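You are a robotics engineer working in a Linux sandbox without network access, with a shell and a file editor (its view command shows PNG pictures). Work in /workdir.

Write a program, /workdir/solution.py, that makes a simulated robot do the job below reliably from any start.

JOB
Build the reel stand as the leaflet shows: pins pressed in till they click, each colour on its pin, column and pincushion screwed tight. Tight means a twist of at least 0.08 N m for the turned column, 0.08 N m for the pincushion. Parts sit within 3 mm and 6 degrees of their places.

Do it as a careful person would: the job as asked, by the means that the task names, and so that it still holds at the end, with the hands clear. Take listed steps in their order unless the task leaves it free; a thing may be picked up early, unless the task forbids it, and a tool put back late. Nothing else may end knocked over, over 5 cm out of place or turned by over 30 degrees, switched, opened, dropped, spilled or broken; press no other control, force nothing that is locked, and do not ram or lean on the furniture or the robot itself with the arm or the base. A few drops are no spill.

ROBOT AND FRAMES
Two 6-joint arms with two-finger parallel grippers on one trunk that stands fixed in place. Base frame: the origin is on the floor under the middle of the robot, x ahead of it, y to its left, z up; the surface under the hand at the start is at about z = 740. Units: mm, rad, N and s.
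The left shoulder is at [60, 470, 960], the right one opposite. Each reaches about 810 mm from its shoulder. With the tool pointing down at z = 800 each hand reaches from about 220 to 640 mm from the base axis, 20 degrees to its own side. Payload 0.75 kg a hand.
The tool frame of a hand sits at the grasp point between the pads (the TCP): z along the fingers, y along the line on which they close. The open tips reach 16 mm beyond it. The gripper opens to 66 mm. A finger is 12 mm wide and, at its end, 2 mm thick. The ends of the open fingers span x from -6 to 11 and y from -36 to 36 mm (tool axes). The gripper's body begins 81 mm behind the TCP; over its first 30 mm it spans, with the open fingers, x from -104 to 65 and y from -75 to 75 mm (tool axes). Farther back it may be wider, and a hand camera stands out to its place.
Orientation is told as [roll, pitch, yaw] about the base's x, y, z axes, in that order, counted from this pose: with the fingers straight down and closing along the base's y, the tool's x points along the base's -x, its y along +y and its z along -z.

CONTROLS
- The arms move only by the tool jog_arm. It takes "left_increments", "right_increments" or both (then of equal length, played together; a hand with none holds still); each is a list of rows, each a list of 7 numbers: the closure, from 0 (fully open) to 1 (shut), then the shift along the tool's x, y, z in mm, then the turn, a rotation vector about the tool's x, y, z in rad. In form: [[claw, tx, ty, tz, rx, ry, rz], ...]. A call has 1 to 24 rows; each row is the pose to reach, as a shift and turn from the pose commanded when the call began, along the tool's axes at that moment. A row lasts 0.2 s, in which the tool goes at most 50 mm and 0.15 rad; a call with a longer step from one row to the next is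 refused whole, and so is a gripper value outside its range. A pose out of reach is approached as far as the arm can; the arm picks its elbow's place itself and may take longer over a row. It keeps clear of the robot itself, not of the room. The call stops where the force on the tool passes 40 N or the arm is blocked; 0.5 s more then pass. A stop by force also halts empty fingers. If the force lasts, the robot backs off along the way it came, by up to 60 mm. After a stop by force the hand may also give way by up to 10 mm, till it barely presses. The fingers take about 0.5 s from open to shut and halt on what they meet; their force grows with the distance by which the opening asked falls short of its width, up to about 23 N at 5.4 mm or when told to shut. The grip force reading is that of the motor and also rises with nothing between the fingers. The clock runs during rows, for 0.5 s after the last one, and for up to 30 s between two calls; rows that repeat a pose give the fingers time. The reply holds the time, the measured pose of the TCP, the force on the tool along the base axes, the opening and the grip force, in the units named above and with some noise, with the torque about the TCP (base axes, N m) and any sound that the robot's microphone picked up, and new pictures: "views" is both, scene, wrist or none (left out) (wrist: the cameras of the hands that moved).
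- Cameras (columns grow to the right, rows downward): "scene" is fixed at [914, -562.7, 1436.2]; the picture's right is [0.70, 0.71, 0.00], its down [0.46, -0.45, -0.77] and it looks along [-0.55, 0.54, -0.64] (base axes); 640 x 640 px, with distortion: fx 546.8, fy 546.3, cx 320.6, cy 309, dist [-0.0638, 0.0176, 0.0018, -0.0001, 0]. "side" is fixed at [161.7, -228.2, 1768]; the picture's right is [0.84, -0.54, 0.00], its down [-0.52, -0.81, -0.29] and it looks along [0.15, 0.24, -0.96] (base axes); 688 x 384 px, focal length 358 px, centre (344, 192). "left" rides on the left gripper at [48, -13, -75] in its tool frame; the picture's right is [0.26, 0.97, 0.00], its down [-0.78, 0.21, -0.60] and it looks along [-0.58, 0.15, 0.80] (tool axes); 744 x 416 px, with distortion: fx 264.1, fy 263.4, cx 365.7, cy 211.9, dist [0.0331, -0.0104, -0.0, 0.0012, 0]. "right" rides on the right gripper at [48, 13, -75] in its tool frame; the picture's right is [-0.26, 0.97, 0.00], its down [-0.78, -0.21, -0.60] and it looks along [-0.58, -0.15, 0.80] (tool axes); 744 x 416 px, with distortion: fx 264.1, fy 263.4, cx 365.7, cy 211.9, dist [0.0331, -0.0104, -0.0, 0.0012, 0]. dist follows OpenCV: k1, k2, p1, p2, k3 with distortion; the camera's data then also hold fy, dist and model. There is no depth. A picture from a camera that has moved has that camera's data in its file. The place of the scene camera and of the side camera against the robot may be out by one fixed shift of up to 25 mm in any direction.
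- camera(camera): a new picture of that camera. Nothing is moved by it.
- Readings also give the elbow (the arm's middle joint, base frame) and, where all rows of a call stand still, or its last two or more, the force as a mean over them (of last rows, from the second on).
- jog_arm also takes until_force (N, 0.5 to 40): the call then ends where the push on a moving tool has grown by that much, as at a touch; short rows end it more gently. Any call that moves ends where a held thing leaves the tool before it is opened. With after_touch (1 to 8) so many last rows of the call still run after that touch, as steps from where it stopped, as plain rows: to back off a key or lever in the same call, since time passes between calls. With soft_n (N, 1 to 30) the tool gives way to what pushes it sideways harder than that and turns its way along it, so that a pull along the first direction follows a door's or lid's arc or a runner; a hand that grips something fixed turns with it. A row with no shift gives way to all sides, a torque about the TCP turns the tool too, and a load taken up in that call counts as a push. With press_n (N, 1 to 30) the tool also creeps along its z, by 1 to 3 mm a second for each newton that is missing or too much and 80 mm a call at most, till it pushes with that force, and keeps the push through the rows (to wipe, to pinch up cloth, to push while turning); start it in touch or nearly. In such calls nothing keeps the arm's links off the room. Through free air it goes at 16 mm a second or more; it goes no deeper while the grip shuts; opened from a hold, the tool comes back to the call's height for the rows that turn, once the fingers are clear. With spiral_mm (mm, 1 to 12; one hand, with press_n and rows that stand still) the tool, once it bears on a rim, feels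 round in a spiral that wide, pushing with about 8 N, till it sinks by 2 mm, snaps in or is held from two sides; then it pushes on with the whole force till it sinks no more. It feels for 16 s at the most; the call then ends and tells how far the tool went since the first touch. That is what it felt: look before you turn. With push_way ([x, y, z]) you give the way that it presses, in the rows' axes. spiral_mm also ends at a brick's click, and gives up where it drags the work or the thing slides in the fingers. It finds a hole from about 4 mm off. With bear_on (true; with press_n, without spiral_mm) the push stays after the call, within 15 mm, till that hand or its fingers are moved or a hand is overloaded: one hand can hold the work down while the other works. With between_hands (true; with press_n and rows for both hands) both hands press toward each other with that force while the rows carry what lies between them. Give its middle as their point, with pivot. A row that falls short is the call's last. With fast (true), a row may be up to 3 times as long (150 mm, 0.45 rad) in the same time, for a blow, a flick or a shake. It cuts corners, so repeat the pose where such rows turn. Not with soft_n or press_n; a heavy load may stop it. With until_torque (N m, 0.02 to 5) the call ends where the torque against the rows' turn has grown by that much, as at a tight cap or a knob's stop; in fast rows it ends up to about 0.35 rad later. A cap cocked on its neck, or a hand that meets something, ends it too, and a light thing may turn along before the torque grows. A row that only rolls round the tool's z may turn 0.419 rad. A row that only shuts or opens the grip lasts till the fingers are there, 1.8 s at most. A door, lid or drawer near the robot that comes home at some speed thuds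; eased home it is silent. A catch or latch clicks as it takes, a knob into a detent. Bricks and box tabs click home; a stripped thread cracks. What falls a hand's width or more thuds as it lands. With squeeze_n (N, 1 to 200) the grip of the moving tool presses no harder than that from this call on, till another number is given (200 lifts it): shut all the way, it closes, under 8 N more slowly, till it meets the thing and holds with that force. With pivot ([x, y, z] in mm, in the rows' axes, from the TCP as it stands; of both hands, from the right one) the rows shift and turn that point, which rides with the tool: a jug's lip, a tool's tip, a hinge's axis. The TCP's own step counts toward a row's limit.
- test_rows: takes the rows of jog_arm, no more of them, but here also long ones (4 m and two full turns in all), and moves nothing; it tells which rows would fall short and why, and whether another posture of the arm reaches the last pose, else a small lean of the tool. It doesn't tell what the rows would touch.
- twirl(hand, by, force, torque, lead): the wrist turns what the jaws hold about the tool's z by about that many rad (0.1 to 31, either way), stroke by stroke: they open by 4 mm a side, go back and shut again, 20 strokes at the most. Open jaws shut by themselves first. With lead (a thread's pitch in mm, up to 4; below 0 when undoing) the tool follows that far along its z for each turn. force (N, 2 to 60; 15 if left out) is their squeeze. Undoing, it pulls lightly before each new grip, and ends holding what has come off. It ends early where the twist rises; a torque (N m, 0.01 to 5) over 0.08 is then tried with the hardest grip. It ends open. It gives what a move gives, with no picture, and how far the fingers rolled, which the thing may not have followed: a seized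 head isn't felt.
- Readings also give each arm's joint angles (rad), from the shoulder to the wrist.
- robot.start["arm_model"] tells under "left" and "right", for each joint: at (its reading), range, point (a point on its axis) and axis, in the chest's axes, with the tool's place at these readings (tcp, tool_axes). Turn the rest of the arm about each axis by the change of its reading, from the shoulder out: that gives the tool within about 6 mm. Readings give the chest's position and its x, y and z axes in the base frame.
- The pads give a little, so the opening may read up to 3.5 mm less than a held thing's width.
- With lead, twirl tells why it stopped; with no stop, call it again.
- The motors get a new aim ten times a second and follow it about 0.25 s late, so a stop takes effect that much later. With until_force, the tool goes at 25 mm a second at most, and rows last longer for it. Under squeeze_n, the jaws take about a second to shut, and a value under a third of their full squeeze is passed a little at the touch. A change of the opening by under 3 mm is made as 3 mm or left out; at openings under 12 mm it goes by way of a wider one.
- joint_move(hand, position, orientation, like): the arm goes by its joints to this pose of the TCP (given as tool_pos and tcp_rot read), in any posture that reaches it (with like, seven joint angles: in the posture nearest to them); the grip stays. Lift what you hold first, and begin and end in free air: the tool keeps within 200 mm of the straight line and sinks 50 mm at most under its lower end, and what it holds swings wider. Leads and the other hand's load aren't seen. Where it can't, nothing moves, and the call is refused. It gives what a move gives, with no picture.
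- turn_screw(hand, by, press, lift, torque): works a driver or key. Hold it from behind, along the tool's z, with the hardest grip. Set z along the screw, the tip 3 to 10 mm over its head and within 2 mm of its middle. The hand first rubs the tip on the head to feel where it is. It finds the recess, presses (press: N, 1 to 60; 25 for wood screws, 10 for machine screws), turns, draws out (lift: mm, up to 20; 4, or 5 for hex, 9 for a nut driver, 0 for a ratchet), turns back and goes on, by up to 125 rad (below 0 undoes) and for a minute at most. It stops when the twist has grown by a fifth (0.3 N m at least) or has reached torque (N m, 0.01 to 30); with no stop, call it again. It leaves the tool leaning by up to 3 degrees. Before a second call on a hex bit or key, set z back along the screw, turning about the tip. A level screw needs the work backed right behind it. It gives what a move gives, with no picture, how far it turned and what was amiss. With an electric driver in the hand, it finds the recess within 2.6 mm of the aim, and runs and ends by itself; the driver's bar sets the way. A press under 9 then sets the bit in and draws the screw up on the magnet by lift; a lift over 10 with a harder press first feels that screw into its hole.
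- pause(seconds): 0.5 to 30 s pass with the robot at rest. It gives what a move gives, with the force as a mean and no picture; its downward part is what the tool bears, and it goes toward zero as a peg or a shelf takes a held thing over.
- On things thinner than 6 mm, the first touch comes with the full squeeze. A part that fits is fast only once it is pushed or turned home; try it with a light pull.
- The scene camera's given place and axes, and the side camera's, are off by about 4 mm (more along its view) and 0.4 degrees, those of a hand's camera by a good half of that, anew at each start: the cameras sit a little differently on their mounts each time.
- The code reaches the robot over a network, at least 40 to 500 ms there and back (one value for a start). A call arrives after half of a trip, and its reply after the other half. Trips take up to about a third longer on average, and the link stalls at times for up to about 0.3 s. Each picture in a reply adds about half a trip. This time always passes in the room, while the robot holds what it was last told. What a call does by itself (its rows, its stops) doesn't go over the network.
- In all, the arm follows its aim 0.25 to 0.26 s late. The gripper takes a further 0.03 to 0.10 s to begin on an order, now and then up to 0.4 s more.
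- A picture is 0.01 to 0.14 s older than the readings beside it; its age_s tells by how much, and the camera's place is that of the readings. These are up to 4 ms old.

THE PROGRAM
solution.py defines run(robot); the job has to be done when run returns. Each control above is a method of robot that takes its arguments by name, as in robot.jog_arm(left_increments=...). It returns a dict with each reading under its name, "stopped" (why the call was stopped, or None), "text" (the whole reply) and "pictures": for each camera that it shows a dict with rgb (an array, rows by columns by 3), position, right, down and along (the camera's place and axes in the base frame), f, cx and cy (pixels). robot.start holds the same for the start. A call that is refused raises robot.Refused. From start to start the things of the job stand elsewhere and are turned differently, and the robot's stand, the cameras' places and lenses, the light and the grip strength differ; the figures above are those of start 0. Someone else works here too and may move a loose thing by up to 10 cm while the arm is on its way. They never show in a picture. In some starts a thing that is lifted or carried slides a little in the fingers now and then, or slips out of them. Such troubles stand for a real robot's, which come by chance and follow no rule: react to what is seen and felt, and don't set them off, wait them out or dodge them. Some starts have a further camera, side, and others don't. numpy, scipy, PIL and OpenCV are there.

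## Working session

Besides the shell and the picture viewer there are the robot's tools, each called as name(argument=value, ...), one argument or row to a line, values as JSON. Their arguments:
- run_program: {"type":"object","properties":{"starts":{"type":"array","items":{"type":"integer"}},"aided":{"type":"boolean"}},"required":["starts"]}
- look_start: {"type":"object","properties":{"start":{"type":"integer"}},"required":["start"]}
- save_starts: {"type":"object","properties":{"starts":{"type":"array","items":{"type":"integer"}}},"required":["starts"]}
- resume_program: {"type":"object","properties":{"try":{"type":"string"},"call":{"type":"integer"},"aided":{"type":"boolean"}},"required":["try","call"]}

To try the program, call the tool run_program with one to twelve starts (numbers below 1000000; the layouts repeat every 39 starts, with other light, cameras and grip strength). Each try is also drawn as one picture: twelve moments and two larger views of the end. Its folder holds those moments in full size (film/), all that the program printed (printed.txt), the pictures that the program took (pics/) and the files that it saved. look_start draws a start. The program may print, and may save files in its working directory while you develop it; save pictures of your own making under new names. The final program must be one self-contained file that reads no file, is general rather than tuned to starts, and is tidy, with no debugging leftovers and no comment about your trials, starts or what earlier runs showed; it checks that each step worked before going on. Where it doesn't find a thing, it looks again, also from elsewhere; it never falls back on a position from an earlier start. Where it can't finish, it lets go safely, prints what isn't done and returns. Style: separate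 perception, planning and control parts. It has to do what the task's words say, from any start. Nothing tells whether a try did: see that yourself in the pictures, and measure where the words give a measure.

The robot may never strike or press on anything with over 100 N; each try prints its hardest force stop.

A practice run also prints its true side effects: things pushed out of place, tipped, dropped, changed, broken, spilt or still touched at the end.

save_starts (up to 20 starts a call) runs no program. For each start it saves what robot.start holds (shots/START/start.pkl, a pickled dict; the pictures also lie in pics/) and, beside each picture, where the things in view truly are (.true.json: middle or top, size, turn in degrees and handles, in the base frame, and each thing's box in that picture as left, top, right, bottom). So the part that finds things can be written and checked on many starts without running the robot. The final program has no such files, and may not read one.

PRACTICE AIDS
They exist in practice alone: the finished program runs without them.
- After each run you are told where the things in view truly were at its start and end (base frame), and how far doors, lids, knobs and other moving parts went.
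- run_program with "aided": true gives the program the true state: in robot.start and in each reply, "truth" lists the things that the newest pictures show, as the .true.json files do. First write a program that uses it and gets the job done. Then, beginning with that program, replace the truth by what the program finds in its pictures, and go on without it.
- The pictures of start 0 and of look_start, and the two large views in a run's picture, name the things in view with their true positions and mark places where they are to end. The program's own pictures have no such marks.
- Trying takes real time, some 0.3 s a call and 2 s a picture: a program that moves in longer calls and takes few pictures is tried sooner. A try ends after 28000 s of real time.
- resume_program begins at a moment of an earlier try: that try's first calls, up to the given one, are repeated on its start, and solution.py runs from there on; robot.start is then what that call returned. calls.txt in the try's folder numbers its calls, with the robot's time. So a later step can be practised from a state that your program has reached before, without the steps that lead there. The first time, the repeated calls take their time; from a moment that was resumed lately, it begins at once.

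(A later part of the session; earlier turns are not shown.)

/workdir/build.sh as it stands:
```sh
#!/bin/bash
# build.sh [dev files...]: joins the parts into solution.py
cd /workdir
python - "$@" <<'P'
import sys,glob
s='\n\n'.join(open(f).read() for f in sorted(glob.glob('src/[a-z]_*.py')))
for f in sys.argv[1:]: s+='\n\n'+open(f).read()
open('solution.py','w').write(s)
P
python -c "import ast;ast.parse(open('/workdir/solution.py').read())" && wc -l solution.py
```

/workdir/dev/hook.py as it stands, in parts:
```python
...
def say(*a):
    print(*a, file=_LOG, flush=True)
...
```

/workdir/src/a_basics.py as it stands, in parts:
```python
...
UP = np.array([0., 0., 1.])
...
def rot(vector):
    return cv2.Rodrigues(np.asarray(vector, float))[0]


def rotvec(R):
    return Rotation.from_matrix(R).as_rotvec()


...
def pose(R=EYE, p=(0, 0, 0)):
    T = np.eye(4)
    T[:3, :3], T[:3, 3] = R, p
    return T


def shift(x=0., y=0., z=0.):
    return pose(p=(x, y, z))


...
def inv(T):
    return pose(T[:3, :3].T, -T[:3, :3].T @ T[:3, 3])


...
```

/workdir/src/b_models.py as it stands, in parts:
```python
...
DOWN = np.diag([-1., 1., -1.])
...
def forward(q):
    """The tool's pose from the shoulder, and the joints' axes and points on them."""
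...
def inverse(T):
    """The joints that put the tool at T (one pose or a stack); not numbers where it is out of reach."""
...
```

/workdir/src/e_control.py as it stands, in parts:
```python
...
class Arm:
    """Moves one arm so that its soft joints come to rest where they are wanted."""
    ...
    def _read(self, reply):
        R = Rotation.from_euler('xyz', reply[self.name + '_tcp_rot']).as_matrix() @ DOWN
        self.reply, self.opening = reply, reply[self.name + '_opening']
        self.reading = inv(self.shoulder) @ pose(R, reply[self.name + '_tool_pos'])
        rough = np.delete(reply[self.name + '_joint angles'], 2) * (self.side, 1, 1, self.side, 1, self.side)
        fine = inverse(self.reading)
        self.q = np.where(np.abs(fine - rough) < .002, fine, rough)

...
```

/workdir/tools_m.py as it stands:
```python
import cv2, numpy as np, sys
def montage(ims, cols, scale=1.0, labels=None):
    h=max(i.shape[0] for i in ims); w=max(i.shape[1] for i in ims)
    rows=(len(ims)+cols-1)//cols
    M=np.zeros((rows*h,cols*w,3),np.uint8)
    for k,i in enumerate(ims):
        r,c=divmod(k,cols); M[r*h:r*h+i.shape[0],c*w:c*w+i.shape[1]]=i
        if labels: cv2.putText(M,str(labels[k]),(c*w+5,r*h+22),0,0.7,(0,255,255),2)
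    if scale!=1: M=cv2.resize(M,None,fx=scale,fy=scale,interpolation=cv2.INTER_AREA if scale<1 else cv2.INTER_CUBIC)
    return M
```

```bash
cd /workdir; cat src/f_job.py dev/hook.py dev/x1.py dev/x2.py dev/common.py
```

```text
# ====================================================================================== THE JOB

PIN_SEAT = 16.


class Builder:
    """Does the leaflet's steps and checks each of them."""

    def __init__(self, robot):
        self.robot, self.scene = robot, Scene()
        self.overview = Picture(robot.start['pictures']['scene'])
        board, _ = find_board(self.overview, self.scene.known())
        self.arms = [Arm(robot, name, board) for name in ('left', 'right')]
        self.busy, self.entries = None, {}

    # ----- moving about

    def obstacles(self, *but):
        return surface(self.scene.known(*but))

    @staticmethod
    def parked(arm):
        return inverse(pose(DOWN, (260, 40 * arm.side, 40)))

    def travel(self, arm, q, opening=None, look=True):
        """Takes the arm to a posture, once the other one is out of the way."""
        if self.busy not in (None, arm):
            self.travel(self.busy, self.parked(self.busy), look=False)
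        self.busy = arm
        if not np.isfinite(q).all():
            raise Trouble(f'the {arm.name} arm cannot reach there')
        load = arm.load and envelope(arm.load, arm.in_hand)
        corners = plan_path(arm, q, max(arm.opening, opening or 0), self.obstacles(arm.load), load)
        if opening:
            arm.claw = 1 - opening / FULL_OPENING
        arm.travel(corners, look)

    def view(self, arm, target, distance=250., avoid=()):
        cost, q = plan_view(arm, np.array(target, float), distance, self.obstacles(), avoid)
        if q is None:
            return None
        self.travel(arm, q, FULL_OPENING)
        return self.scene.see(arm)[0]

    # ----- finding the parts

    def survey(self):
        scene, pictures = self.scene, []
        for arm in self.arms:
            arm.calibration.mount, _ = measure_mount(Picture(self.robot.start['pictures'][arm.name]),
                                                     arm.calibration.mount, arm.opening)
            arm.set_posture(self.parked(arm))
        for arm in self.arms:
            for x, y, distance in ((-40, 60, 290), (-130, 130, 250), (-130, 310, 250), (20, 260, 270)):
                pictures.append(self.view(arm, (x, -arm.side * y, 0), distance))
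        self.pictures = [picture for picture in pictures if picture] + [self.overview]
        scene.easel.T = find_easel(self.pictures)
        for pin, holder in zip(scene.pins, HOLDERS):
            pin.T, pin.cov, self.entries[pin] = shift(*holder), spread((.3, .3, .1), (.02, .02, .01)), HOLDER_TOP
        self.find_parts()

    def find_parts(self):
        for part in self.scene.parts:
            if part.T is None:
                share, part.T, part.cov = search(part, self.pictures, self.scene.known(part))

    # ----- picking and placing

    def pick(self, part, hop):
        arm, scene, opening = hop.arm, self.scene, opening_for(part)
        grip = inv(hop.seen_at) @ hop.pick
        self.travel(arm, arm.calibration.joints(hop.pick @ shift(z=-BACK_OFF)), opening)
        if part in self.entries:
            scene.see(arm, {part: part.cov})
        else:
            picture, _ = scene.see(arm)
            share, part.T, part.cov = settle(part, picture, scene.known(part), part.middle * (1, 1, 0))
        for _ in range(3):
            tool = off_the_floor(nearest_equal(part, part.T, hop.seen_at) @ grip, opening)
            if (np.abs(carry(inv(arm.tool) @ tool, PAD) - PAD) < (1.5, 1., 1.5)).all():
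                break
            arm.glide(tool, look=True)
            scene.see(arm, {part: part.cov + spread(.3, .005)})
        arm.hold(0.)
        if not part.grip_width - 7 < arm.opening < part.grip_width + 3:
            raise Trouble(f'the fingers missed the {part.name}')
        held = inv(arm.tool) @ nearest_equal(part, part.T, hop.seen_at)
        middle = carry(held, UP * part.grip_height) * (1, 0, 1)
        arm.load = part
        arm.in_hand = pose(aligned(held, unit(held[:3, 2] * (1, 0, 1)))[:3, :3], middle) @ shift(z=-part.grip_height)
        arm.glide(shift(z=self.entries.pop(part, 0) + HEADROOM) @ arm.tool, free=False, pace=6)

    def tool_for(self, arm, T):
        """The tool pose, nearest to the present one, that has the load at T."""
        return nearest_equal(arm.load, T, arm.tool @ arm.in_hand) @ inv(arm.in_hand)

    def see_load(self, arm, free=None):
        slip = spread((1, .3, 1), (.02, .06, .02), arm.tool[:3, :3], carry(arm.tool, PAD) - (arm.tool @ arm.in_hand)[:3, 3])
        return self.scene.see(arm, {arm.load: slip, **(free or {})})

    def miss(self, arm, T):
        """How far the load's underside is from that of the pose T."""
        return (arm.tool @ arm.in_hand)[:3, 3] - T[:3, 3]

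    def line_up(self, arm, hop, seat, free=None):
        """Brings the load to just over its place; seat() gives that place as it is now believed."""
        part, entry = arm.load, hop.place.entry
        over = nearest_equal(part, seat(), hop.put @ arm.in_hand)
        self.travel(arm, arm.calibration.joints(shift(z=entry + HEADROOM) @ over @ inv(arm.in_hand)))
        self.see_load(arm, free)
        arm.glide(self.tool_for(arm, shift(z=entry + 4) @ seat()), look=True, pace=5)
        self.see_load(arm, free)
        for height in (2.5, 2, 1.5, 1.5):
            if norm(self.miss(arm, seat())[:2]) < .45:
                break
            arm.glide(self.tool_for(arm, shift(z=entry + height) @ seat()))

    def lower(self, arm, T, pace=4.):
        arm.glide(self.tool_for(arm, T), free=False, pace=pace)
        return self.miss(arm, T)[2]

    def let_go(self, arm):
        part = arm.load
        part.T, arm.load = arm.tool @ arm.in_hand, None
        arm.hold(opening_for(part))
        arm.glide(arm.tool @ shift(z=-BACK_OFF), look=True)


# ---- development hook
import pickle, os, sys, time, traceback
np.set_printoptions(precision=2, suppress=True, linewidth=200)
_LOG = open('dev.log', 'w')
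def say(*a):
    print(*a, file=_LOG, flush=True)
class Proxy:
    def __init__(s, robot, n=0):
        s.r, s.start, s.Refused, s.n, s.truth = robot, robot.start, robot.Refused, n, {}
        s.out = open('calls.pkl', 'wb'); s.note(robot.start)
    def note(s, r):
        s.last = r
        if r.get('truth'):
            t = r['truth']; s.things = t['things'] if isinstance(t, dict) else t
    def __getattr__(s, name):
        def call(**k):
            r = getattr(s.r, name)(**k); s.n += 1; s.note(r)
            pickle.dump((s.n, name, k, {a: b for a, b in r.items() if a != 'pictures'}), s.out); s.out.flush()
            odd = [l for l in r['text'].split('\n') if not l.startswith(('time', 'left_', 'right_', 'chest', 'left j', 'right j'))]
            if r.get('stopped') or odd: say(f'#{s.n} {name}', r.get('stopped'), odd)
            return r
        return call
    def __reduce__(s): return (type(None), ())
PROXY = None
def overlay(picture, bodies):
    im = cv2.resize(np.clip(picture.rgb * 1.25, 0, 255).astype(np.uint8)[..., ::-1], None, fx=2, fy=2, interpolation=cv2.INTER_CUBIC)
    for u, v in Edges(picture, bodies).uv: cv2.circle(im, (int((2 * u + .5) * 16), int((2 * v + .5) * 16)), 14, (0, 255, 0), -1, cv2.LINE_AA, 4)
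    return im
def snap(scene): return {b.name: (b.T, b.cov) for b in [scene.base, scene.easel] + scene.parts}
_see = Scene.see
def see(self, arm, free=None, **k):
    os.makedirs('see', exist_ok=True); t0 = time.process_time()
    pickle.dump(dict(poses=snap(self), cal=arm.calibration.__dict__, q=arm.q, opening=arm.opening, name=arm.name, load=arm.load and arm.load.name,
                     in_hand=arm.in_hand, free={p.name: c for p, c in (free or {}).items()},
                     shot={a: b for a, b in arm.reply['pictures'][arm.name].items() if a != 'rgb'}), open(f'see/{PROXY.n:04d}.pkl', 'wb'))
    tool, held, before = arm.tool, arm.in_hand, {p: p.T for p in free or {}}
    picture, r = _see(self, arm, free, **k)
    o = f'#{PROXY.n} see {arm.name[0]} q{r.quality:.2f} n{sum(r.counts.values()):.0f} tool{twist_between(tool, arm.tool)[:3].round(1)} base{self.base.T[:2, 3]} {self.base.T[1, 0]:.3f}'
    for p in free or {}:
        d = twist_between(held, arm.in_hand) if p is arm.load else twist_between(before[p], p.T)
        o += f' | {p.name} q{r.qualities[p]:.2f} n{r.counts[p]:.0f} d{d[:3].round(1)} {np.degrees(d[3:]).round(1)}'
    say(o, f'{time.process_time() - t0:.1f}s')
    cv2.imwrite(f'see/{PROXY.n:04d}.jpg', overlay(picture, self.known()), [cv2.IMWRITE_JPEG_QUALITY, 80])
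    return picture, r
Scene.see = see
_follow = Arm.follow
_MOVES = open('moves.pkl', 'wb')
def follow(self, path, look=False, free=True, **k):
    q0, learnt = self.q, self.learnt.copy()
    _follow(self, path, look, free, **k)
    pickle.dump(dict(n=PROXY.n, name=self.name, q0=q0, path=np.array(path), aim=self.aim, q=self.q, free=free, learnt=learnt, load=self.load and self.load.name), _MOVES); _MOVES.flush()
    say(f'#{PROXY.n} t{self.reply["time"]:.0f} move {self.name[0]} rows{len(path)} err{(self.tool - self.calibration.tool(path[-1]))[:3, 3].round(1)} mrad{((self.q - path[-1]) * 1e3).round(1)} open{self.opening}')
Arm.follow = follow
def checkpoint(b, tag):
    os.makedirs('state', exist_ok=True)
    d = dict(poses=snap(b.scene), entries={p.name: e for p, e in b.entries.items()}, busy=b.busy and b.busy.name, n=PROXY.n,
             arms=[{**{k: v for k, v in a.__dict__.items() if k not in ('robot', 'calibration', 'load', 'reply')}, 'cal': a.calibration.__dict__, 'load': a.load and a.load.name} for a in b.arms])
    pickle.dump(d, open(f'state/{tag}.pkl', 'wb')); say(f'CHECKPOINT {tag} call {PROXY.n}')
def restore(path):
    d = pickle.load(open(path, 'rb')); b = Builder.__new__(Builder); b.robot, b.scene = PROXY, Scene(); PROXY.n = d['n']
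    by = {x.name: x for x in [b.scene.base, b.scene.easel] + b.scene.parts}
    for n, (T, cov) in d['poses'].items(): by[n].T, by[n].cov = T, cov
    b.entries, b.arms = {by[n]: e for n, e in d['entries'].items()}, []
    for a in d['arms']:
        arm = Arm.__new__(Arm); arm.calibration = Calibration.__new__(Calibration); arm.calibration.__dict__ = a.pop('cal')
        arm.__dict__.update(a); arm.load, arm.robot, arm.reply = by.get(arm.load), PROXY, PROXY.start; b.arms.append(arm)
    b.busy = {a.name: a for a in b.arms}.get(d['busy'])
    return b
_run = globals().get('run')
def run(robot):
    global PROXY
    PROXY = Proxy(robot)
    try: (globals().get('experiment') or _run)(PROXY)
    except Exception: say(traceback.format_exc()); print(traceback.format_exc()[-600:])
    say('cpu', time.process_time())
def experiment(robot):
    b = Builder(robot); b.survey(); sc = b.scene
    pickle.dump([p.__dict__ for p in b.pictures], open('survey.pkl', 'wb'))
    for p in sc.parts: say(p.name, None if p.T is None else (p.middle.round(1), p.T[:3, 2]))
    checkpoint(b, 'survey')
    for pin, colour in ((sc.pins[0], 'red'), (sc.pins[1], 'green')):
        seat = lambda: sc.base.T @ shift(*socket_at(LARGE_REELS[colour]), PIN_SEAT)
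        hop = plan_hop(pin, HOLDER_TOP, Place(seat(), BOSS_TOP - PIN_SEAT), [], b.arms, b.obstacles(pin))
        arm = hop.arm; say('hop', arm.name, hop.cost, np.degrees(np.arcsin(-hop.put[2, 0])))
        b.pick(pin, hop); b.line_up(arm, hop, seat)
        checkpoint(b, 'over_' + colour)
        def tell(tag): say(tag, 'miss', b.miss(arm, seat()), 'F', arm.reply.get(arm.name + '_mean force'), 'open', arm.opening, arm.reply[arm.name + '_grasp_force'])
        tell('lined')
        for h in (5, 2, 0):
            b.lower(arm, shift(z=h) @ seat()); tell(f'h{h}')
        for F in (6, 10, 14, 18, 22, 26):
            stop = arm.hold(push=-UP * F, look=F in (10, 26)); tell(f'F{F}')
            if F in (10, 26): b.see_load(arm); tell('seen')
            if stop or 'click' in arm.reply['text']: break
        arm.hold(look=True); b.see_load(arm); tell('eased')
        b.let_go(arm); sc.see(arm, {pin: spread(1, .03)}); say('pin', (inv(seat()) @ pin.T)[:3, 2:].T)
    checkpoint(b, 'pins')
def experiment(robot):
    arms = [Arm(robot, n, shift(493, -90, 746)) for n in ('left', 'right')]
    Q = [inverse(pose(rot(UP * -.6) @ rot((0, -.5, 0)) @ DOWN, (470, -330, -40))), inverse(pose(rot(UP * .5) @ rot((0, -.1, 0)) @ DOWN, (380, 150, -40)))]
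    for a, q in zip(arms, Q): a.set_posture(q)
    data = []
    def go(tag, ds):
        k = {}
        for a, q in zip(arms, Q):
            P = [forward(q + d)[0] for d in ds]; S = [inv(a.command) @ T for T in P]; a.command = P[-1]
            k[a.name + '_increments'] = [np.r_[0, T[:3, 3], rotvec(T[:3, :3])].tolist() for T in S]
        r = robot.jog_arm(**k)
        for a in arms: a._read(r)
        data.append((tag, ds[-1], [a.q - q for a, q in zip(arms, Q)], r['time']))
    one = np.array([1, 1.5, 1, 1, 1, 1]) * 1e-3
    go('a', [one * -10, one * -20]); 
    for k in range(6): go('hold', [one * -20])
    for k in range(-19, 14): go('up', [one * k])
    for k in range(6): go('hold', [one * 13])
    for k in range(12, -21, -1): go('down', [one * k])
    for k in range(6):
        go('far', [one * v for v in (-30, -40, -50)]); go('slow', [one * v for v in np.linspace(-46, 0, 12)])
    for k in range(6):
        go('far', [one * v for v in (-20, -40, -50)]); go('fast', [one * v for v in (-25, 0)])
    for k in range(6):
        go('dither', [one * v for v in (25, -20, 16, -12, 9, -6, 4, -2, 0)])
    pickle.dump(data, open('data.pkl', 'wb'))
import os
os.environ['OMP_NUM_THREADS']=os.environ['OPENBLAS_NUM_THREADS']='1'
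import sys,pickle,glob,json,time
sys.path.insert(0,'/workdir')
from tools_m import montage
for _f in sorted(glob.glob('/workdir/src/[a-z]_*.py')): exec(compile(open(_f).read(),_f,'exec'))
np.set_printoptions(precision=1,suppress=True,linewidth=170)
def truth(s):
    th={}
    for f in glob.glob(f'/workdir/shots/{s%39}/pics/*.true.json'):
        for t in json.load(open(f))['things']: th[(t['name'],tuple(t['centre']))]=t
    return list(th.values())
def centre(s):
    b=[t for t in truth(s) if 'board' in t['name']][0]['centre'];return np.array([b[0]+45,b[1],746])
RUNS=[('006_start1',1),('006_start4',4),('006_start8',8),('006_start13',13),('007_start3',3),('007_start5',5),('007_start12',12),('007_start22',22),('007_start29',29),('007_start38',38)]
def stream(path):
    out=[]
    with open(path,'rb') as f:
        while True:
            try: out.append(pickle.load(f))
            except EOFError: return out
def readq(r,h):
    side=1 if h=='right' else -1
    return inverse(pose(Rotation.from_euler('xyz',r[h+'_tcp_rot']).as_matrix()@DOWN,np.array(r[h+'_tool_pos'])-(60,-470*side,960)))
```

View /workdir/start0/pics/000_scene.png

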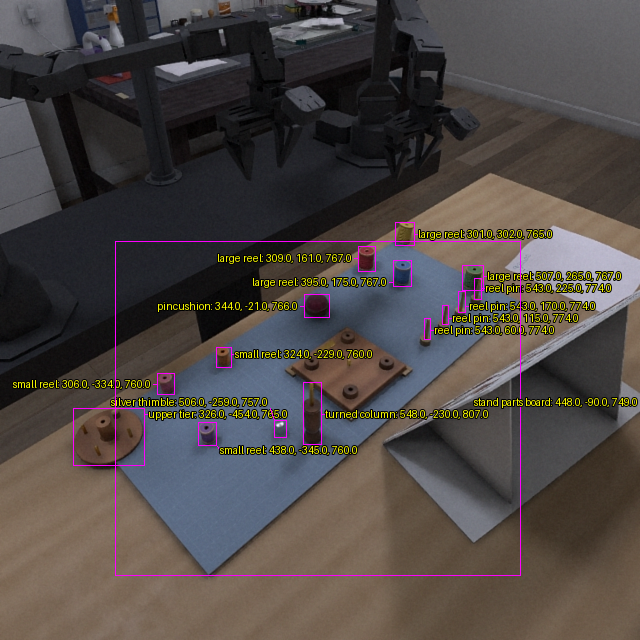

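```bash
cd /workdir; ls runs runs/010_start12 runs/010_start12/state; cat runs/010_start12/dev.log | cut -c1-220 | tail -75
```

```text
runs:
003_start3
004_start0
005_start0
006_start1
006_start13
006_start4
006_start8
007_start12
007_start22
007_start29
007_start3
007_start38
007_start5
008_start1
008_start4
009_start1
009_start4
010_start0
010_start12
011_start12

runs/010_start12:
calls.pkl
calls.txt
dev.log
film
film.png
moves.pkl
pics
printed.txt
see
solution.py
state
survey.pkl

runs/010_start12/state:
over_green.pkl
over_red.pkl
survey.pkl
F6 miss [ 3.77 -4.2   7.73] F [-0.75, 0.44, 4.68] open 4.8 32.1
F10 miss [ 3.77 -4.2   7.63] F [-0.19, -0.34, 7.38] open 4.8 32.1
#29 see l q0.75 n412 tool[ 0.1 -0.   1.2] base[ 0.29 -0.6 ] 0.002 | pin 1 q0.43 n23 d[3.  0.6 0.2] [-0.7  3.3 -0. ] 0.1s
seen miss [ 3.1  -1.86  8.65] F [-0.19, -0.34, 7.38] open 4.8 32.1
F14 miss [ 3.73 -2.67  8.33] F [2.81, -4.27, 13.83] open 4.8 32.1
F18 miss [ 3.88 -3.03  7.8 ] F [2.94, -4.84, 16.82] open 4.8 32.1
F22 miss [ 4.19 -4.14  6.58] F [1.8, -3.51, 18.51] open 4.8 32.0
F26 miss [ 3.96 -3.44  1.25] F [5.05, -6.48, 19.29] open 4.8 31.9
#33 see l q0.74 n407 tool[-0.3 -0.2 -0.6] base[ 0.39 -0.5 ] 0.002 | pin 1 q0.45 n20 d[2.2 0.5 0. ] [-0.6  2.5  0. ] 0.1s
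seen miss [ 2.86 -1.56  0.59] F [5.05, -6.48, 19.29] open 4.8 31.9
#34 see l q0.75 n413 tool[ 0.2  0.4 -0. ] base[ 0.2  -0.44] 0.002 | pin 1 q0.29 n24 d[-0.6  0.3  0.1] [-0.3 -0.6  0. ] 0.1s
eased miss [ 4.49 -3.05  6.46] F [-3.71, 4.6, 0.93] open 4.8 32.0
#36 t103 move l rows6 err[ 0.5 -0.4  4.9] mrad[ 0.2 -4.4 -7.6  0.2  6.5  0.7] open19.7
#36 see l q0.80 n568 tool[ 0.2 -0.3 -0.1] base[-0.03 -0.03] 0.000 | pin 1 q0.42 n58 d[-1.3 -1.4 -0.1] [ 2.1 -2.  -0.1] 0.1s
pin [[-0.04 -0.09  1.  ]
 [ 3.32 -4.9   6.35]]
hop left 2.337351007863622 20.003316640850993
#37 t108 move l rows13 err[-1.2 -0.7 -0.3] mrad[-0.3 -0.7  1.4 -8.3 -0.6  3.3] open19.7
#37 see l q0.93 n358 tool[0.3 0.5 0.4] base[-0.11 -0.27] -0.001 | pin 2 q0.86 n49 d[ 0.  0. -0.] [ 0. -0.  0.] 0.1s
#38 t111 move l rows6 err[ 1.8 -1.4  0.8] mrad[ 2.1  0.7 -3.7 -5.7 -7.  -1. ] open19.7
#38 see l q0.92 n361 tool[ 0.3 -0.2 -0.1] base[-0.1 -0.5] -0.001 | pin 2 q0.81 n63 d[ 0.1 -0.  -0.1] [-0.  0. -0.] 0.1s
#39 t112 move l rows2 err[-1.3  3.1 -0.8] mrad[ 2.1 -2.3  6.   1.3  5.9 -0.7] open19.7
#39 see l q0.91 n353 tool[-0.  -0.  -0.1] base[-0.1  -0.56] -0.000 | pin 2 q0.76 n63 d[ 0.2 -0.  -0.1] [-0.   0.1 -0. ] 0.1s
#40 t114 move l rows2 err[ 0.7 -2.6 -0.6] mrad[-1.   5.3 -7.9 -7.3 -1.6  1.6] open19.7
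#40 see l q0.92 n360 tool[-0.   0.1  0.2] base[-0.07 -0.79] -0.000 | pin 2 q0.78 n62 d[ 0.2  0.  -0.2] [-0.1  0.   0. ] 0.1s
#42 t118 move l rows6 err[0.7 0.  0.3] mrad[ 0.5 -0.7  1.1  2.5 -3.9 -3.6] open4.4
#43 t122 move l rows11 err[-1.9 -0.7 -0.7] mrad[-2.7  0.2  1.  -0.8  2.4 -1.7] open4.4
#43 see l q0.80 n410 tool[-0.  -0.2  0.5] base[-0.2  -0.42] 0.001 | pin 2 q0.67 n39 d[ 0.3 -0.5  0.2] [ 0.5  0.6 -0.2] 0.1s
#44 t124 move l rows4 err[ 0.1  2.1 -2.9] mrad[1.8 3.1 1.9 2.1 2.9 4.8] open4.4
#44 see l q0.75 n403 tool[-0.  -0.2  0.3] base[-0.15 -0.33] 0.002 | pin 2 q0.56 n39 d[-0.2 -0.   0.2] [ 0.1 -0.1 -0. ] 0.1s
#45 t126 move l rows2 err[ 1.  -0.   1.7] mrad[ 0.2 -1.8 -1.7  3.4  0.1 -0.5] open4.4
#46 t127 move l rows2 err[-0.4  1.8 -1.5] mrad[ 1.  -1.1  6.   1.9  0.7  0.5] open4.4
#47 t128 move l rows2 err[ 2.7 -1.8  0.3] mrad[  0.3   7.6 -13.8   4.2  -2.3  -3.6] open4.4
#48 t130 move l rows2 err[ 0.5 -0.1  0.1] mrad[ 0.8 -1.1  2.9 -1.1 -5.8 -1.6] open4.4
CHECKPOINT over_green call 48
lined miss [ 0.61 -0.37 10.79] F None open 4.4 31.6
#49 t132 move l rows3 err[ 1.4 -0.7  4.7] mrad[-0.4 -8.   2.   4.9 -4.9 -3.3] open4.4
h5 miss [ 1.92 -1.06  9.72] F None open 4.4 31.8
#50 t134 move l rows3 err[ 1.4 -1.4  7.2] mrad[  0.3 -10.7  -1.   -0.5  -1.5  -0.7] open4.4
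h2 miss [ 1.9  -2.    9.22] F None open 4.4 31.7
#51 t136 move l rows4 err[ 1.6 -2.2  8.9] mrad[ -2.  -13.   -1.    6.3  -3.6  -4.7] open4.8
h0 miss [ 2.49 -2.81  8.88] F None open 4.8 31.7
F6 miss [-0.42  0.98  5.28] F [-1.64, 1.22, 0.76] open 4.8 32.3
F10 miss [-2.66  3.02  1.48] F [2.46, -3.03, 6.15] open 4.8 31.3
#53 see l q0.71 n377 tool[-0.6  0.6 -1.2] base[-0.1  -0.38] 0.002 | pin 2 q0.38 n24 d[-1.8 -0.3  0.7] [ 0.3 -1.9 -0.2] 0.1s
seen miss [-2.32  2.23  0.18] F [2.46, -3.03, 6.15] open 4.8 31.3
F14 miss [-2.81  2.93 -1.17] F [4.62, -5.24, 11.18] open 4.8 31.6
F18 miss [-3.63  3.37 -1.45] F [4.05, -4.75, 13.41] open 4.8 32.2
F22 miss [-3.41  2.98 -1.28] F [8.53, -9.41, 16.26] open 4.8 32.1
F26 miss [-3.85  3.75 -3.29] F [6.37, -7.06, 18.37] open 4.8 32.0
#57 see l q0.71 n380 tool[ 0.3 -0.3  1. ] base[-0.04 -0.1 ] 0.005 | pin 2 q0.20 n20 d[-0.2  0.   0.1] [-0.  -0.1  0. ] 0.1s
seen miss [-3.25  2.97 -2.21] F [6.37, -7.06, 18.37] open 4.8 32.0
Traceback (most recent call last):
  File "solution.py", line 1487, in run
    try: (globals().get('experiment') or _run)(PROXY)
         ~~~~~~~~~~~~~~~~~~~~~~~~~~~~~~~~~~~~~^^^^^^^
  File "solution.py", line 1511, in experiment
    arm.hold(look=True); b.see_load(arm); tell('eased')
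    ~~~~~~~~^^^^^^^^^^^
  File "solution.py", line 1282, in hold
    return self.send([aim] * 3, [self.claw, claw, claw], look, **options)
           ~~~~~~~~~^^^^^^^^^^^^^^^^^^^^^^^^^^^^^^^^^^^^^^^^^^^^^^^^^^^^^
  File "solution.py", line 1236, in send
    self._read(self.robot.jog_arm(**{self.name + '_increments': rows}, views=views, **options))
               ~~~~~~~~~~~~~~~~~~^^^^^^^^^^^^^^^^^^^^^^^^^^^^^^^^^^^^^^^^^^^^^^^^^^^^^^^^^^^^^
  File "solution.py", line 1431, in call
    r = getattr(s.r, name)(**k); s.n += 1; s.note(r)
Refused: row 1 steps farther than a row can; nothing moved

cpu 21.440057832
```

```bash
cd /workdir; cat > dev/x3.py <<'E'
def freeair(robot):
    arms = [Arm(robot, n, shift(493, -90, 746)) for n in ('left', 'right')]
    Q = [inverse(pose(rot(UP * -.6) @ rot((0, -.5, 0)) @ DOWN, (470, -330, -40))), inverse(pose(rot(UP * .5) @ rot((0, -.1, 0)) @ DOWN, (380, 150, -40)))]
    a, q = arms[0], Q[0]; T0 = forward(q)[0]; W = rot(UP * q[0])
    def tell(tag): say(tag, W.T @ (a.reading[:3, 3] - T0[:3, 3]), (1e3 * (a.q - q)).round(1), a.reply.get('left_mean force') or a.reply.get('left_contact_force'), round(a.reply['time'], 1))
    def jm(T):
        a.command = T; T = a.shoulder @ T
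        a._read(robot.joint_move(hand='left', position=T[:3, 3].tolist(), orientation=Rotation.from_matrix(T[:3, :3] @ DOWN).as_euler('xyz').tolist()))
    def jog(Ts, **k):
        S = [inv(a.command) @ T for T in Ts]; a.command = Ts[-1]
        a._read(robot.jog_arm(left_increments=[np.r_[0, T[:3, 3], rotvec(T[:3, :3])].tolist() for T in S], **k))
    jm(shift(z=50) @ T0); tell('jm')
    for z in range(30, 0, -2): jm(shift(z=z) @ T0); tell(f'jm{z}')
    jm(shift(z=50) @ T0)
    for z in range(30, 0, -2): jog([shift(z=z) @ T0]); tell(f'jog{z}')
    for k in range(6):
        jog([shift(z=30) @ T0, shift(z=40) @ T0]); jog([shift(z=z) @ T0 for z in (25, 15, 8, 3, 0)]); tell('slow')
    for k in range(6):
        jog([shift(z=30) @ T0, shift(z=40) @ T0]); jog([T0], until_force=30); tell('one')
    jm(shift(z=120) @ T0); jm(shift(z=90) @ T0); tell('top')
    down = (T0[:3, :3].T @ -UP).tolist()
    for k in range(5):
        jog([a.command], press_n=2, push_way=down); tell('press')
        if a.reading[2, 3] < T0[2, 3] - 20: break
    jog([a.command] * 2); tell('still')
    jog([shift(z=1) @ a.command]); tell('up1')
def experiment(robot):
    freeair(robot)
E
./build.sh dev/hook.py dev/x3.py
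```

```text
1519 solution.py
```

run_program(
  starts=[12],
  aided=true,
)

```text
start 12: the program ran to its end; ended at 78 s after 65 calls; force stops 0; side effects: none; picture: runs/012_start12/film.png
truly, at the start (base frame, mm): large reel middle [436.0, 181.0, 767.0], turned -174.0 degrees; large reel middle [388.0, 322.0, 767.0], turned 78.0 degrees; large reel middle [286.0, 353.0, 764.0], turned 64.0 degrees; large reel middle [272.0, 247.0, 767.0], turned 90.0 degrees; small reel middle [399.0, -350.0, 760.0], turned -165.0 degrees; small reel middle [387.0, -286.0, 760.0], turned -78.0 degrees; small reel middle [282.0, 63.0, 760.0], turned 109.0 degrees; upper tier middle [544.0, -348.0, 765.0], turned -78.0 degrees; silver thimble middle [269.0, 117.0, 757.0], turned -88.0 degrees; reel pin middle [493.0, 275.0, 774.0], turned -90.0 degrees; reel pin middle [493.0, 220.0, 774.0], turned -90.0 degrees; reel pin middle [493.0, 165.0, 774.0], turned -90.0 degrees; reel pin middle [493.0, 110.0, 774.0], turned -90.0 degrees; turned column middle [498.0, -180.0, 807.0], turned -90.0 degrees; pincushion middle [335.0, 128.0, 766.0], turned -175.0 degrees; stand parts board middle [398.0, -40.0, 749.0], turned -90.0 degrees
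truly, at the end (base frame, mm): large reel middle [436.0, 181.0, 767.0], turned -174.0 degrees; large reel middle [388.0, 322.0, 767.0], turned 78.0 degrees; large reel middle [286.0, 353.0, 764.0], turned 64.0 degrees; large reel middle [272.0, 247.0, 767.0], turned 90.0 degrees; small reel middle [399.0, -350.0, 760.0], turned -165.0 degrees; small reel middle [387.0, -286.0, 760.0], turned -78.0 degrees; small reel middle [282.0, 63.0, 760.0], turned 109.0 degrees; upper tier middle [544.0, -348.0, 765.0], turned -78.0 degrees; silver thimble middle [269.0, 117.0, 757.0], turned -88.0 degrees; reel pin middle [493.0, 275.0, 774.0], turned -90.0 degrees; reel pin middle [493.0, 220.0, 774.0], turned -90.0 degrees; reel pin middle [493.0, 165.0, 774.0], turned -90.0 degrees; reel pin middle [493.0, 110.0, 774.0], turned -90.0 degrees; turned column middle [498.0, -180.0, 807.0], turned -90.0 degrees; pincushion middle [335.0, 128.0, 766.0], turned -175.0 degrees; reel stand leaflet middle [703.0, -33.0, 873.0], turned -98.0 degrees
```

```bash
cd /workdir; cut -c1-200 runs/012_start12/dev.log
```

```text
jm [-5.62  1.65 37.8 ] [  2.2 -38.8 -77.6   1.2 150.4  -4.7] [-3.5, 2.8, -0.3] 1.6
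jm30 [-1.71  1.47 23.3 ] [  2.3 -21.3 -51.6   0.2  91.   -1.7] [-0.4, -0.2, 2.1] 2.6
jm28 [-1.68  1.61 21.7 ] [  2.6 -20.7 -46.4   0.2  85.4  -1.4] [1.2, -0.7, 1.3] 3.5
jm26 [-1.65  1.39 20.3 ] [  2.1 -19.3 -44.    0.5  79.3  -2.1] [0.9, -0.1, 1.9] 4.5
jm24 [-2.29  1.43 17.2 ] [  2.2 -16.1 -37.9   0.6  73.4  -2.1] [0.0, -0.1, 1.6] 5.4
jm22 [-2.31  1.29 15.7 ] [  1.9 -17.  -31.8   0.8  67.4  -0.4] [0.8, -0.6, 1.0] 6.3
jm20 [-1.81  1.28 13.6 ] [  1.9 -13.2 -30.9   0.9  62.4  -0.4] [0.0, -0.3, 0.7] 7.3
jm18 [-2.2   1.13 11.4 ] [  1.5 -12.2 -24.9   1.1  55.4  -0.4] [-0.4, 0.5, 1.5] 8.2
jm16 [-2.34  1.15  9.9 ] [  1.6 -11.1 -21.5   1.2  48.6  -0.4] [0.3, -0.8, 1.5] 9.2
jm14 [-2.39  1.23  8.1 ] [  2.2  -9.3 -18.1  -0.5  43.4   0.1] [1.8, -1.1, 2.7] 10.1
jm12 [-2.2   1.13  5.2 ] [  1.9  -4.5 -16.6  -0.3  41.4  -0.2] [0.2, 0.0, 1.3] 11.0
jm10 [-2.2   1.13  3.3 ] [  1.9  -2.4 -13.5  -0.3  33.9  -0.3] [-0.2, -0.9, 0.4] 12.0
jm8 [-2.42  1.1   1.6 ] [ 1.9 -1.3 -9.5 -0.2 28.7 -0.4] [0.0, 0.8, 1.6] 12.9
jm6 [-1.86  1.   -0.4 ] [ 1.7  1.9 -7.1  0.1 24.4 -0.9] [-0.4, -1.0, 1.5] 13.8
jm4 [-2.05  0.74 -2.2 ] [ 1.1  3.3 -3.2  0.5 18.4 -1.7] [-0.9, -1.0, 1.4] 14.8
jm2 [-2.02  0.88 -4.6 ] [ 1.4  6.2  0.4  0.4 12.4 -1.4] [0.5, 0.0, 1.4] 15.7
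jog30 [-1.88  0.86 18.  ] [  1.4 -12.2 -51.3  -0.7  90.5  -0.1] [1.1, -2.5, 0.6] 17.7
jog28 [-1.6   0.81 17.8 ] [  1.3 -12.6 -49.   -0.5  85.6  -0.3] [1.4, -1.2, 1.3] 18.6
jog26 [-1.11  0.8  17.7 ] [  1.3 -12.9 -46.9  -0.3  79.8  -0.5] [1.2, -0.7, 1.0] 19.6
jog24 [-1.94  0.94 14.5 ] [  1.6 -11.5 -38.7  -0.5  72.2  -0.2] [0.8, -0.6, 1.3] 20.5
jog22 [-2.24  0.85 13.6 ] [  1.4 -12.6 -33.1  -0.3  65.7  -0.6] [1.4, -0.4, 1.3] 21.4
jog20 [-3.21  0.66 10.6 ] [  1.  -11.8 -24.7   0.   58.5  -1.2] [1.2, -1.1, 2.1] 22.4
jog18 [-2.57  0.62 10.3 ] [  0.9 -11.3 -23.1   0.2  52.5  -1.4] [0.7, -1.9, 1.3] 23.3
jog16 [-1.82  0.42  8.9 ] [  0.5  -7.8 -23.8   0.6  48.6  -2.1] [-0.1, -0.4, 1.3] 24.2
jog14 [-2.01  0.52  7.  ] [  0.7  -6.4 -19.5   0.5  42.9  -1.9] [0.8, 0.0, 2.2] 25.1
jog12 [-1.57  0.59  4.5 ] [  0.8  -1.7 -19.    0.4  38.7  -1.7] [-0.2, 0.1, 0.5] 26.1
jog10 [-1.81  0.06  2.6 ] [  0.1  -0.4 -14.5  -0.4  32.9  -0.1] [1.1, -0.4, 1.4] 27.0
jog8 [-1.41  0.71  0.5 ] [  1.4   2.8 -12.2  -1.2  26.4  -0.4] [0.3, -0.4, 2.0] 27.9
jog6 [-1.6   0.45 -1.3 ] [ 0.9  4.3 -8.3 -0.8 21.   0.9] [0.3, 0.3, 1.3] 28.9
jog4 [-1.46  0.43 -3.  ] [ 0.9  6.7 -6.4 -0.7 16.7  0.7] [0.1, -0.7, 1.6] 29.8
jog2 [-1.9   0.36 -5.5 ] [ 0.7  8.2 -0.1 -0.5  8.9  0.4] [0.2, -0.6, 1.9] 30.7
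slow [-2.5   0.18 -6.9 ] [ 0.2  7.9  5.4  0.6  3.7 -1.8] [0.1, 0.0, 1.5] 33.6
slow [-2.28  0.21 -7.4 ] [ 0.4  9.7  3.8 -0.3  4.5 -0. ] [1.0, -0.1, 1.2] 36.4
slow [-1.67  0.03 -7.7 ] [ 0.  11.6  2.   0.   3.5 -0.6] [-0.2, -0.4, 1.2] 39.3
slow [-2.03  0.02 -7.9 ] [ 0.  11.1  3.2  0.   3.7 -0.6] [0.6, -0.1, 1.3] 42.1
slow [-1.25 -0.04 -7.6 ] [-0.1 12.8 -0.5  0.1  4.7 -0.8] [0.0, -0.7, 1.7] 45.0
slow [-1.59  0.09 -7.2 ] [-0.  10.8  1.9  0.8  6.4 -2.1] [0.9, -0.5, 0.9] 47.8
one [-2.34  0.29 -9.2 ] [ 0.4 11.2  8.   0.5 -2.1  1.6] [0.3, 0.2, 1.2] 51.3
one [-2.33 -0.07 -8.5 ] [-0.2 10.4  6.9  0.2 -0.2  1.6] [0.9, -0.4, 2.2] 54.8
one [-1.03 -0.01 -6.5 ] [-0.  11.7 -2.3  0.1  6.5  1.6] [0.0, 0.0, 1.3] 58.2
one [ 1.11 -0.09 -5.3 ] [  0.2  17.8 -17.2  -1.6  16.4   2.6] [0.0, -0.4, 2.0] 61.7
one [-0.   0.1 -6.9] [ 0.6 16.  -8.5 -1.8  9.4  3. ] [-0.9, -0.1, 1.5] 65.2
one [-1.08 -0.28 -8.  ] [-0.4 13.8 -0.9 -0.4  4.   0.2] [-0.7, -0.3, 1.3] 68.7
top [-0.5  -0.24 72.1 ] [  -0.8  -37.1 -195.9   -0.9  273.4    1.6] [4.3, -2.9, 0.8] 71.0
press [-0.27 -0.21 71.8 ] [  -0.7  -38.8 -193.1   -0.9  270.4    1.6] [3.5, -2.0, -0.1] 72.0
press [-0.97 -0.09 68.6 ] [  -0.5  -39.5 -184.9   -1.   261.4   -0.4] [4.1, -3.7, 0.2] 73.0
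press [-0.61 -0.08 68.8 ] [  -0.1  -38.8 -183.1   -2.3  257.9    2.4] [4.3, -2.9, 0.2] 73.9
press [-0.47 -0.1  68.9 ] [  -0.1  -39.6 -181.5   -2.2  258.4    2.3] [3.4, -1.8, 1.1] 74.8
press [-0.66 -0.36 67.9 ] [  -0.7  -39.9 -179.9   -1.9  251.6    1.7] [2.5, -1.7, 1.3] 75.8
still [-0.66 -0.36 67.8 ] [  -0.7  -39.8 -177.5   -1.9  251.3    1.7] [2.96, -2.45, 0.81] 76.9
up1 [-0.66 -0.36 67.8 ] [  -0.7  -39.8 -177.5   -1.9  251.3    1.7] [3.6, -2.4, 0.4] 77.8
cpu 0.467929106
```

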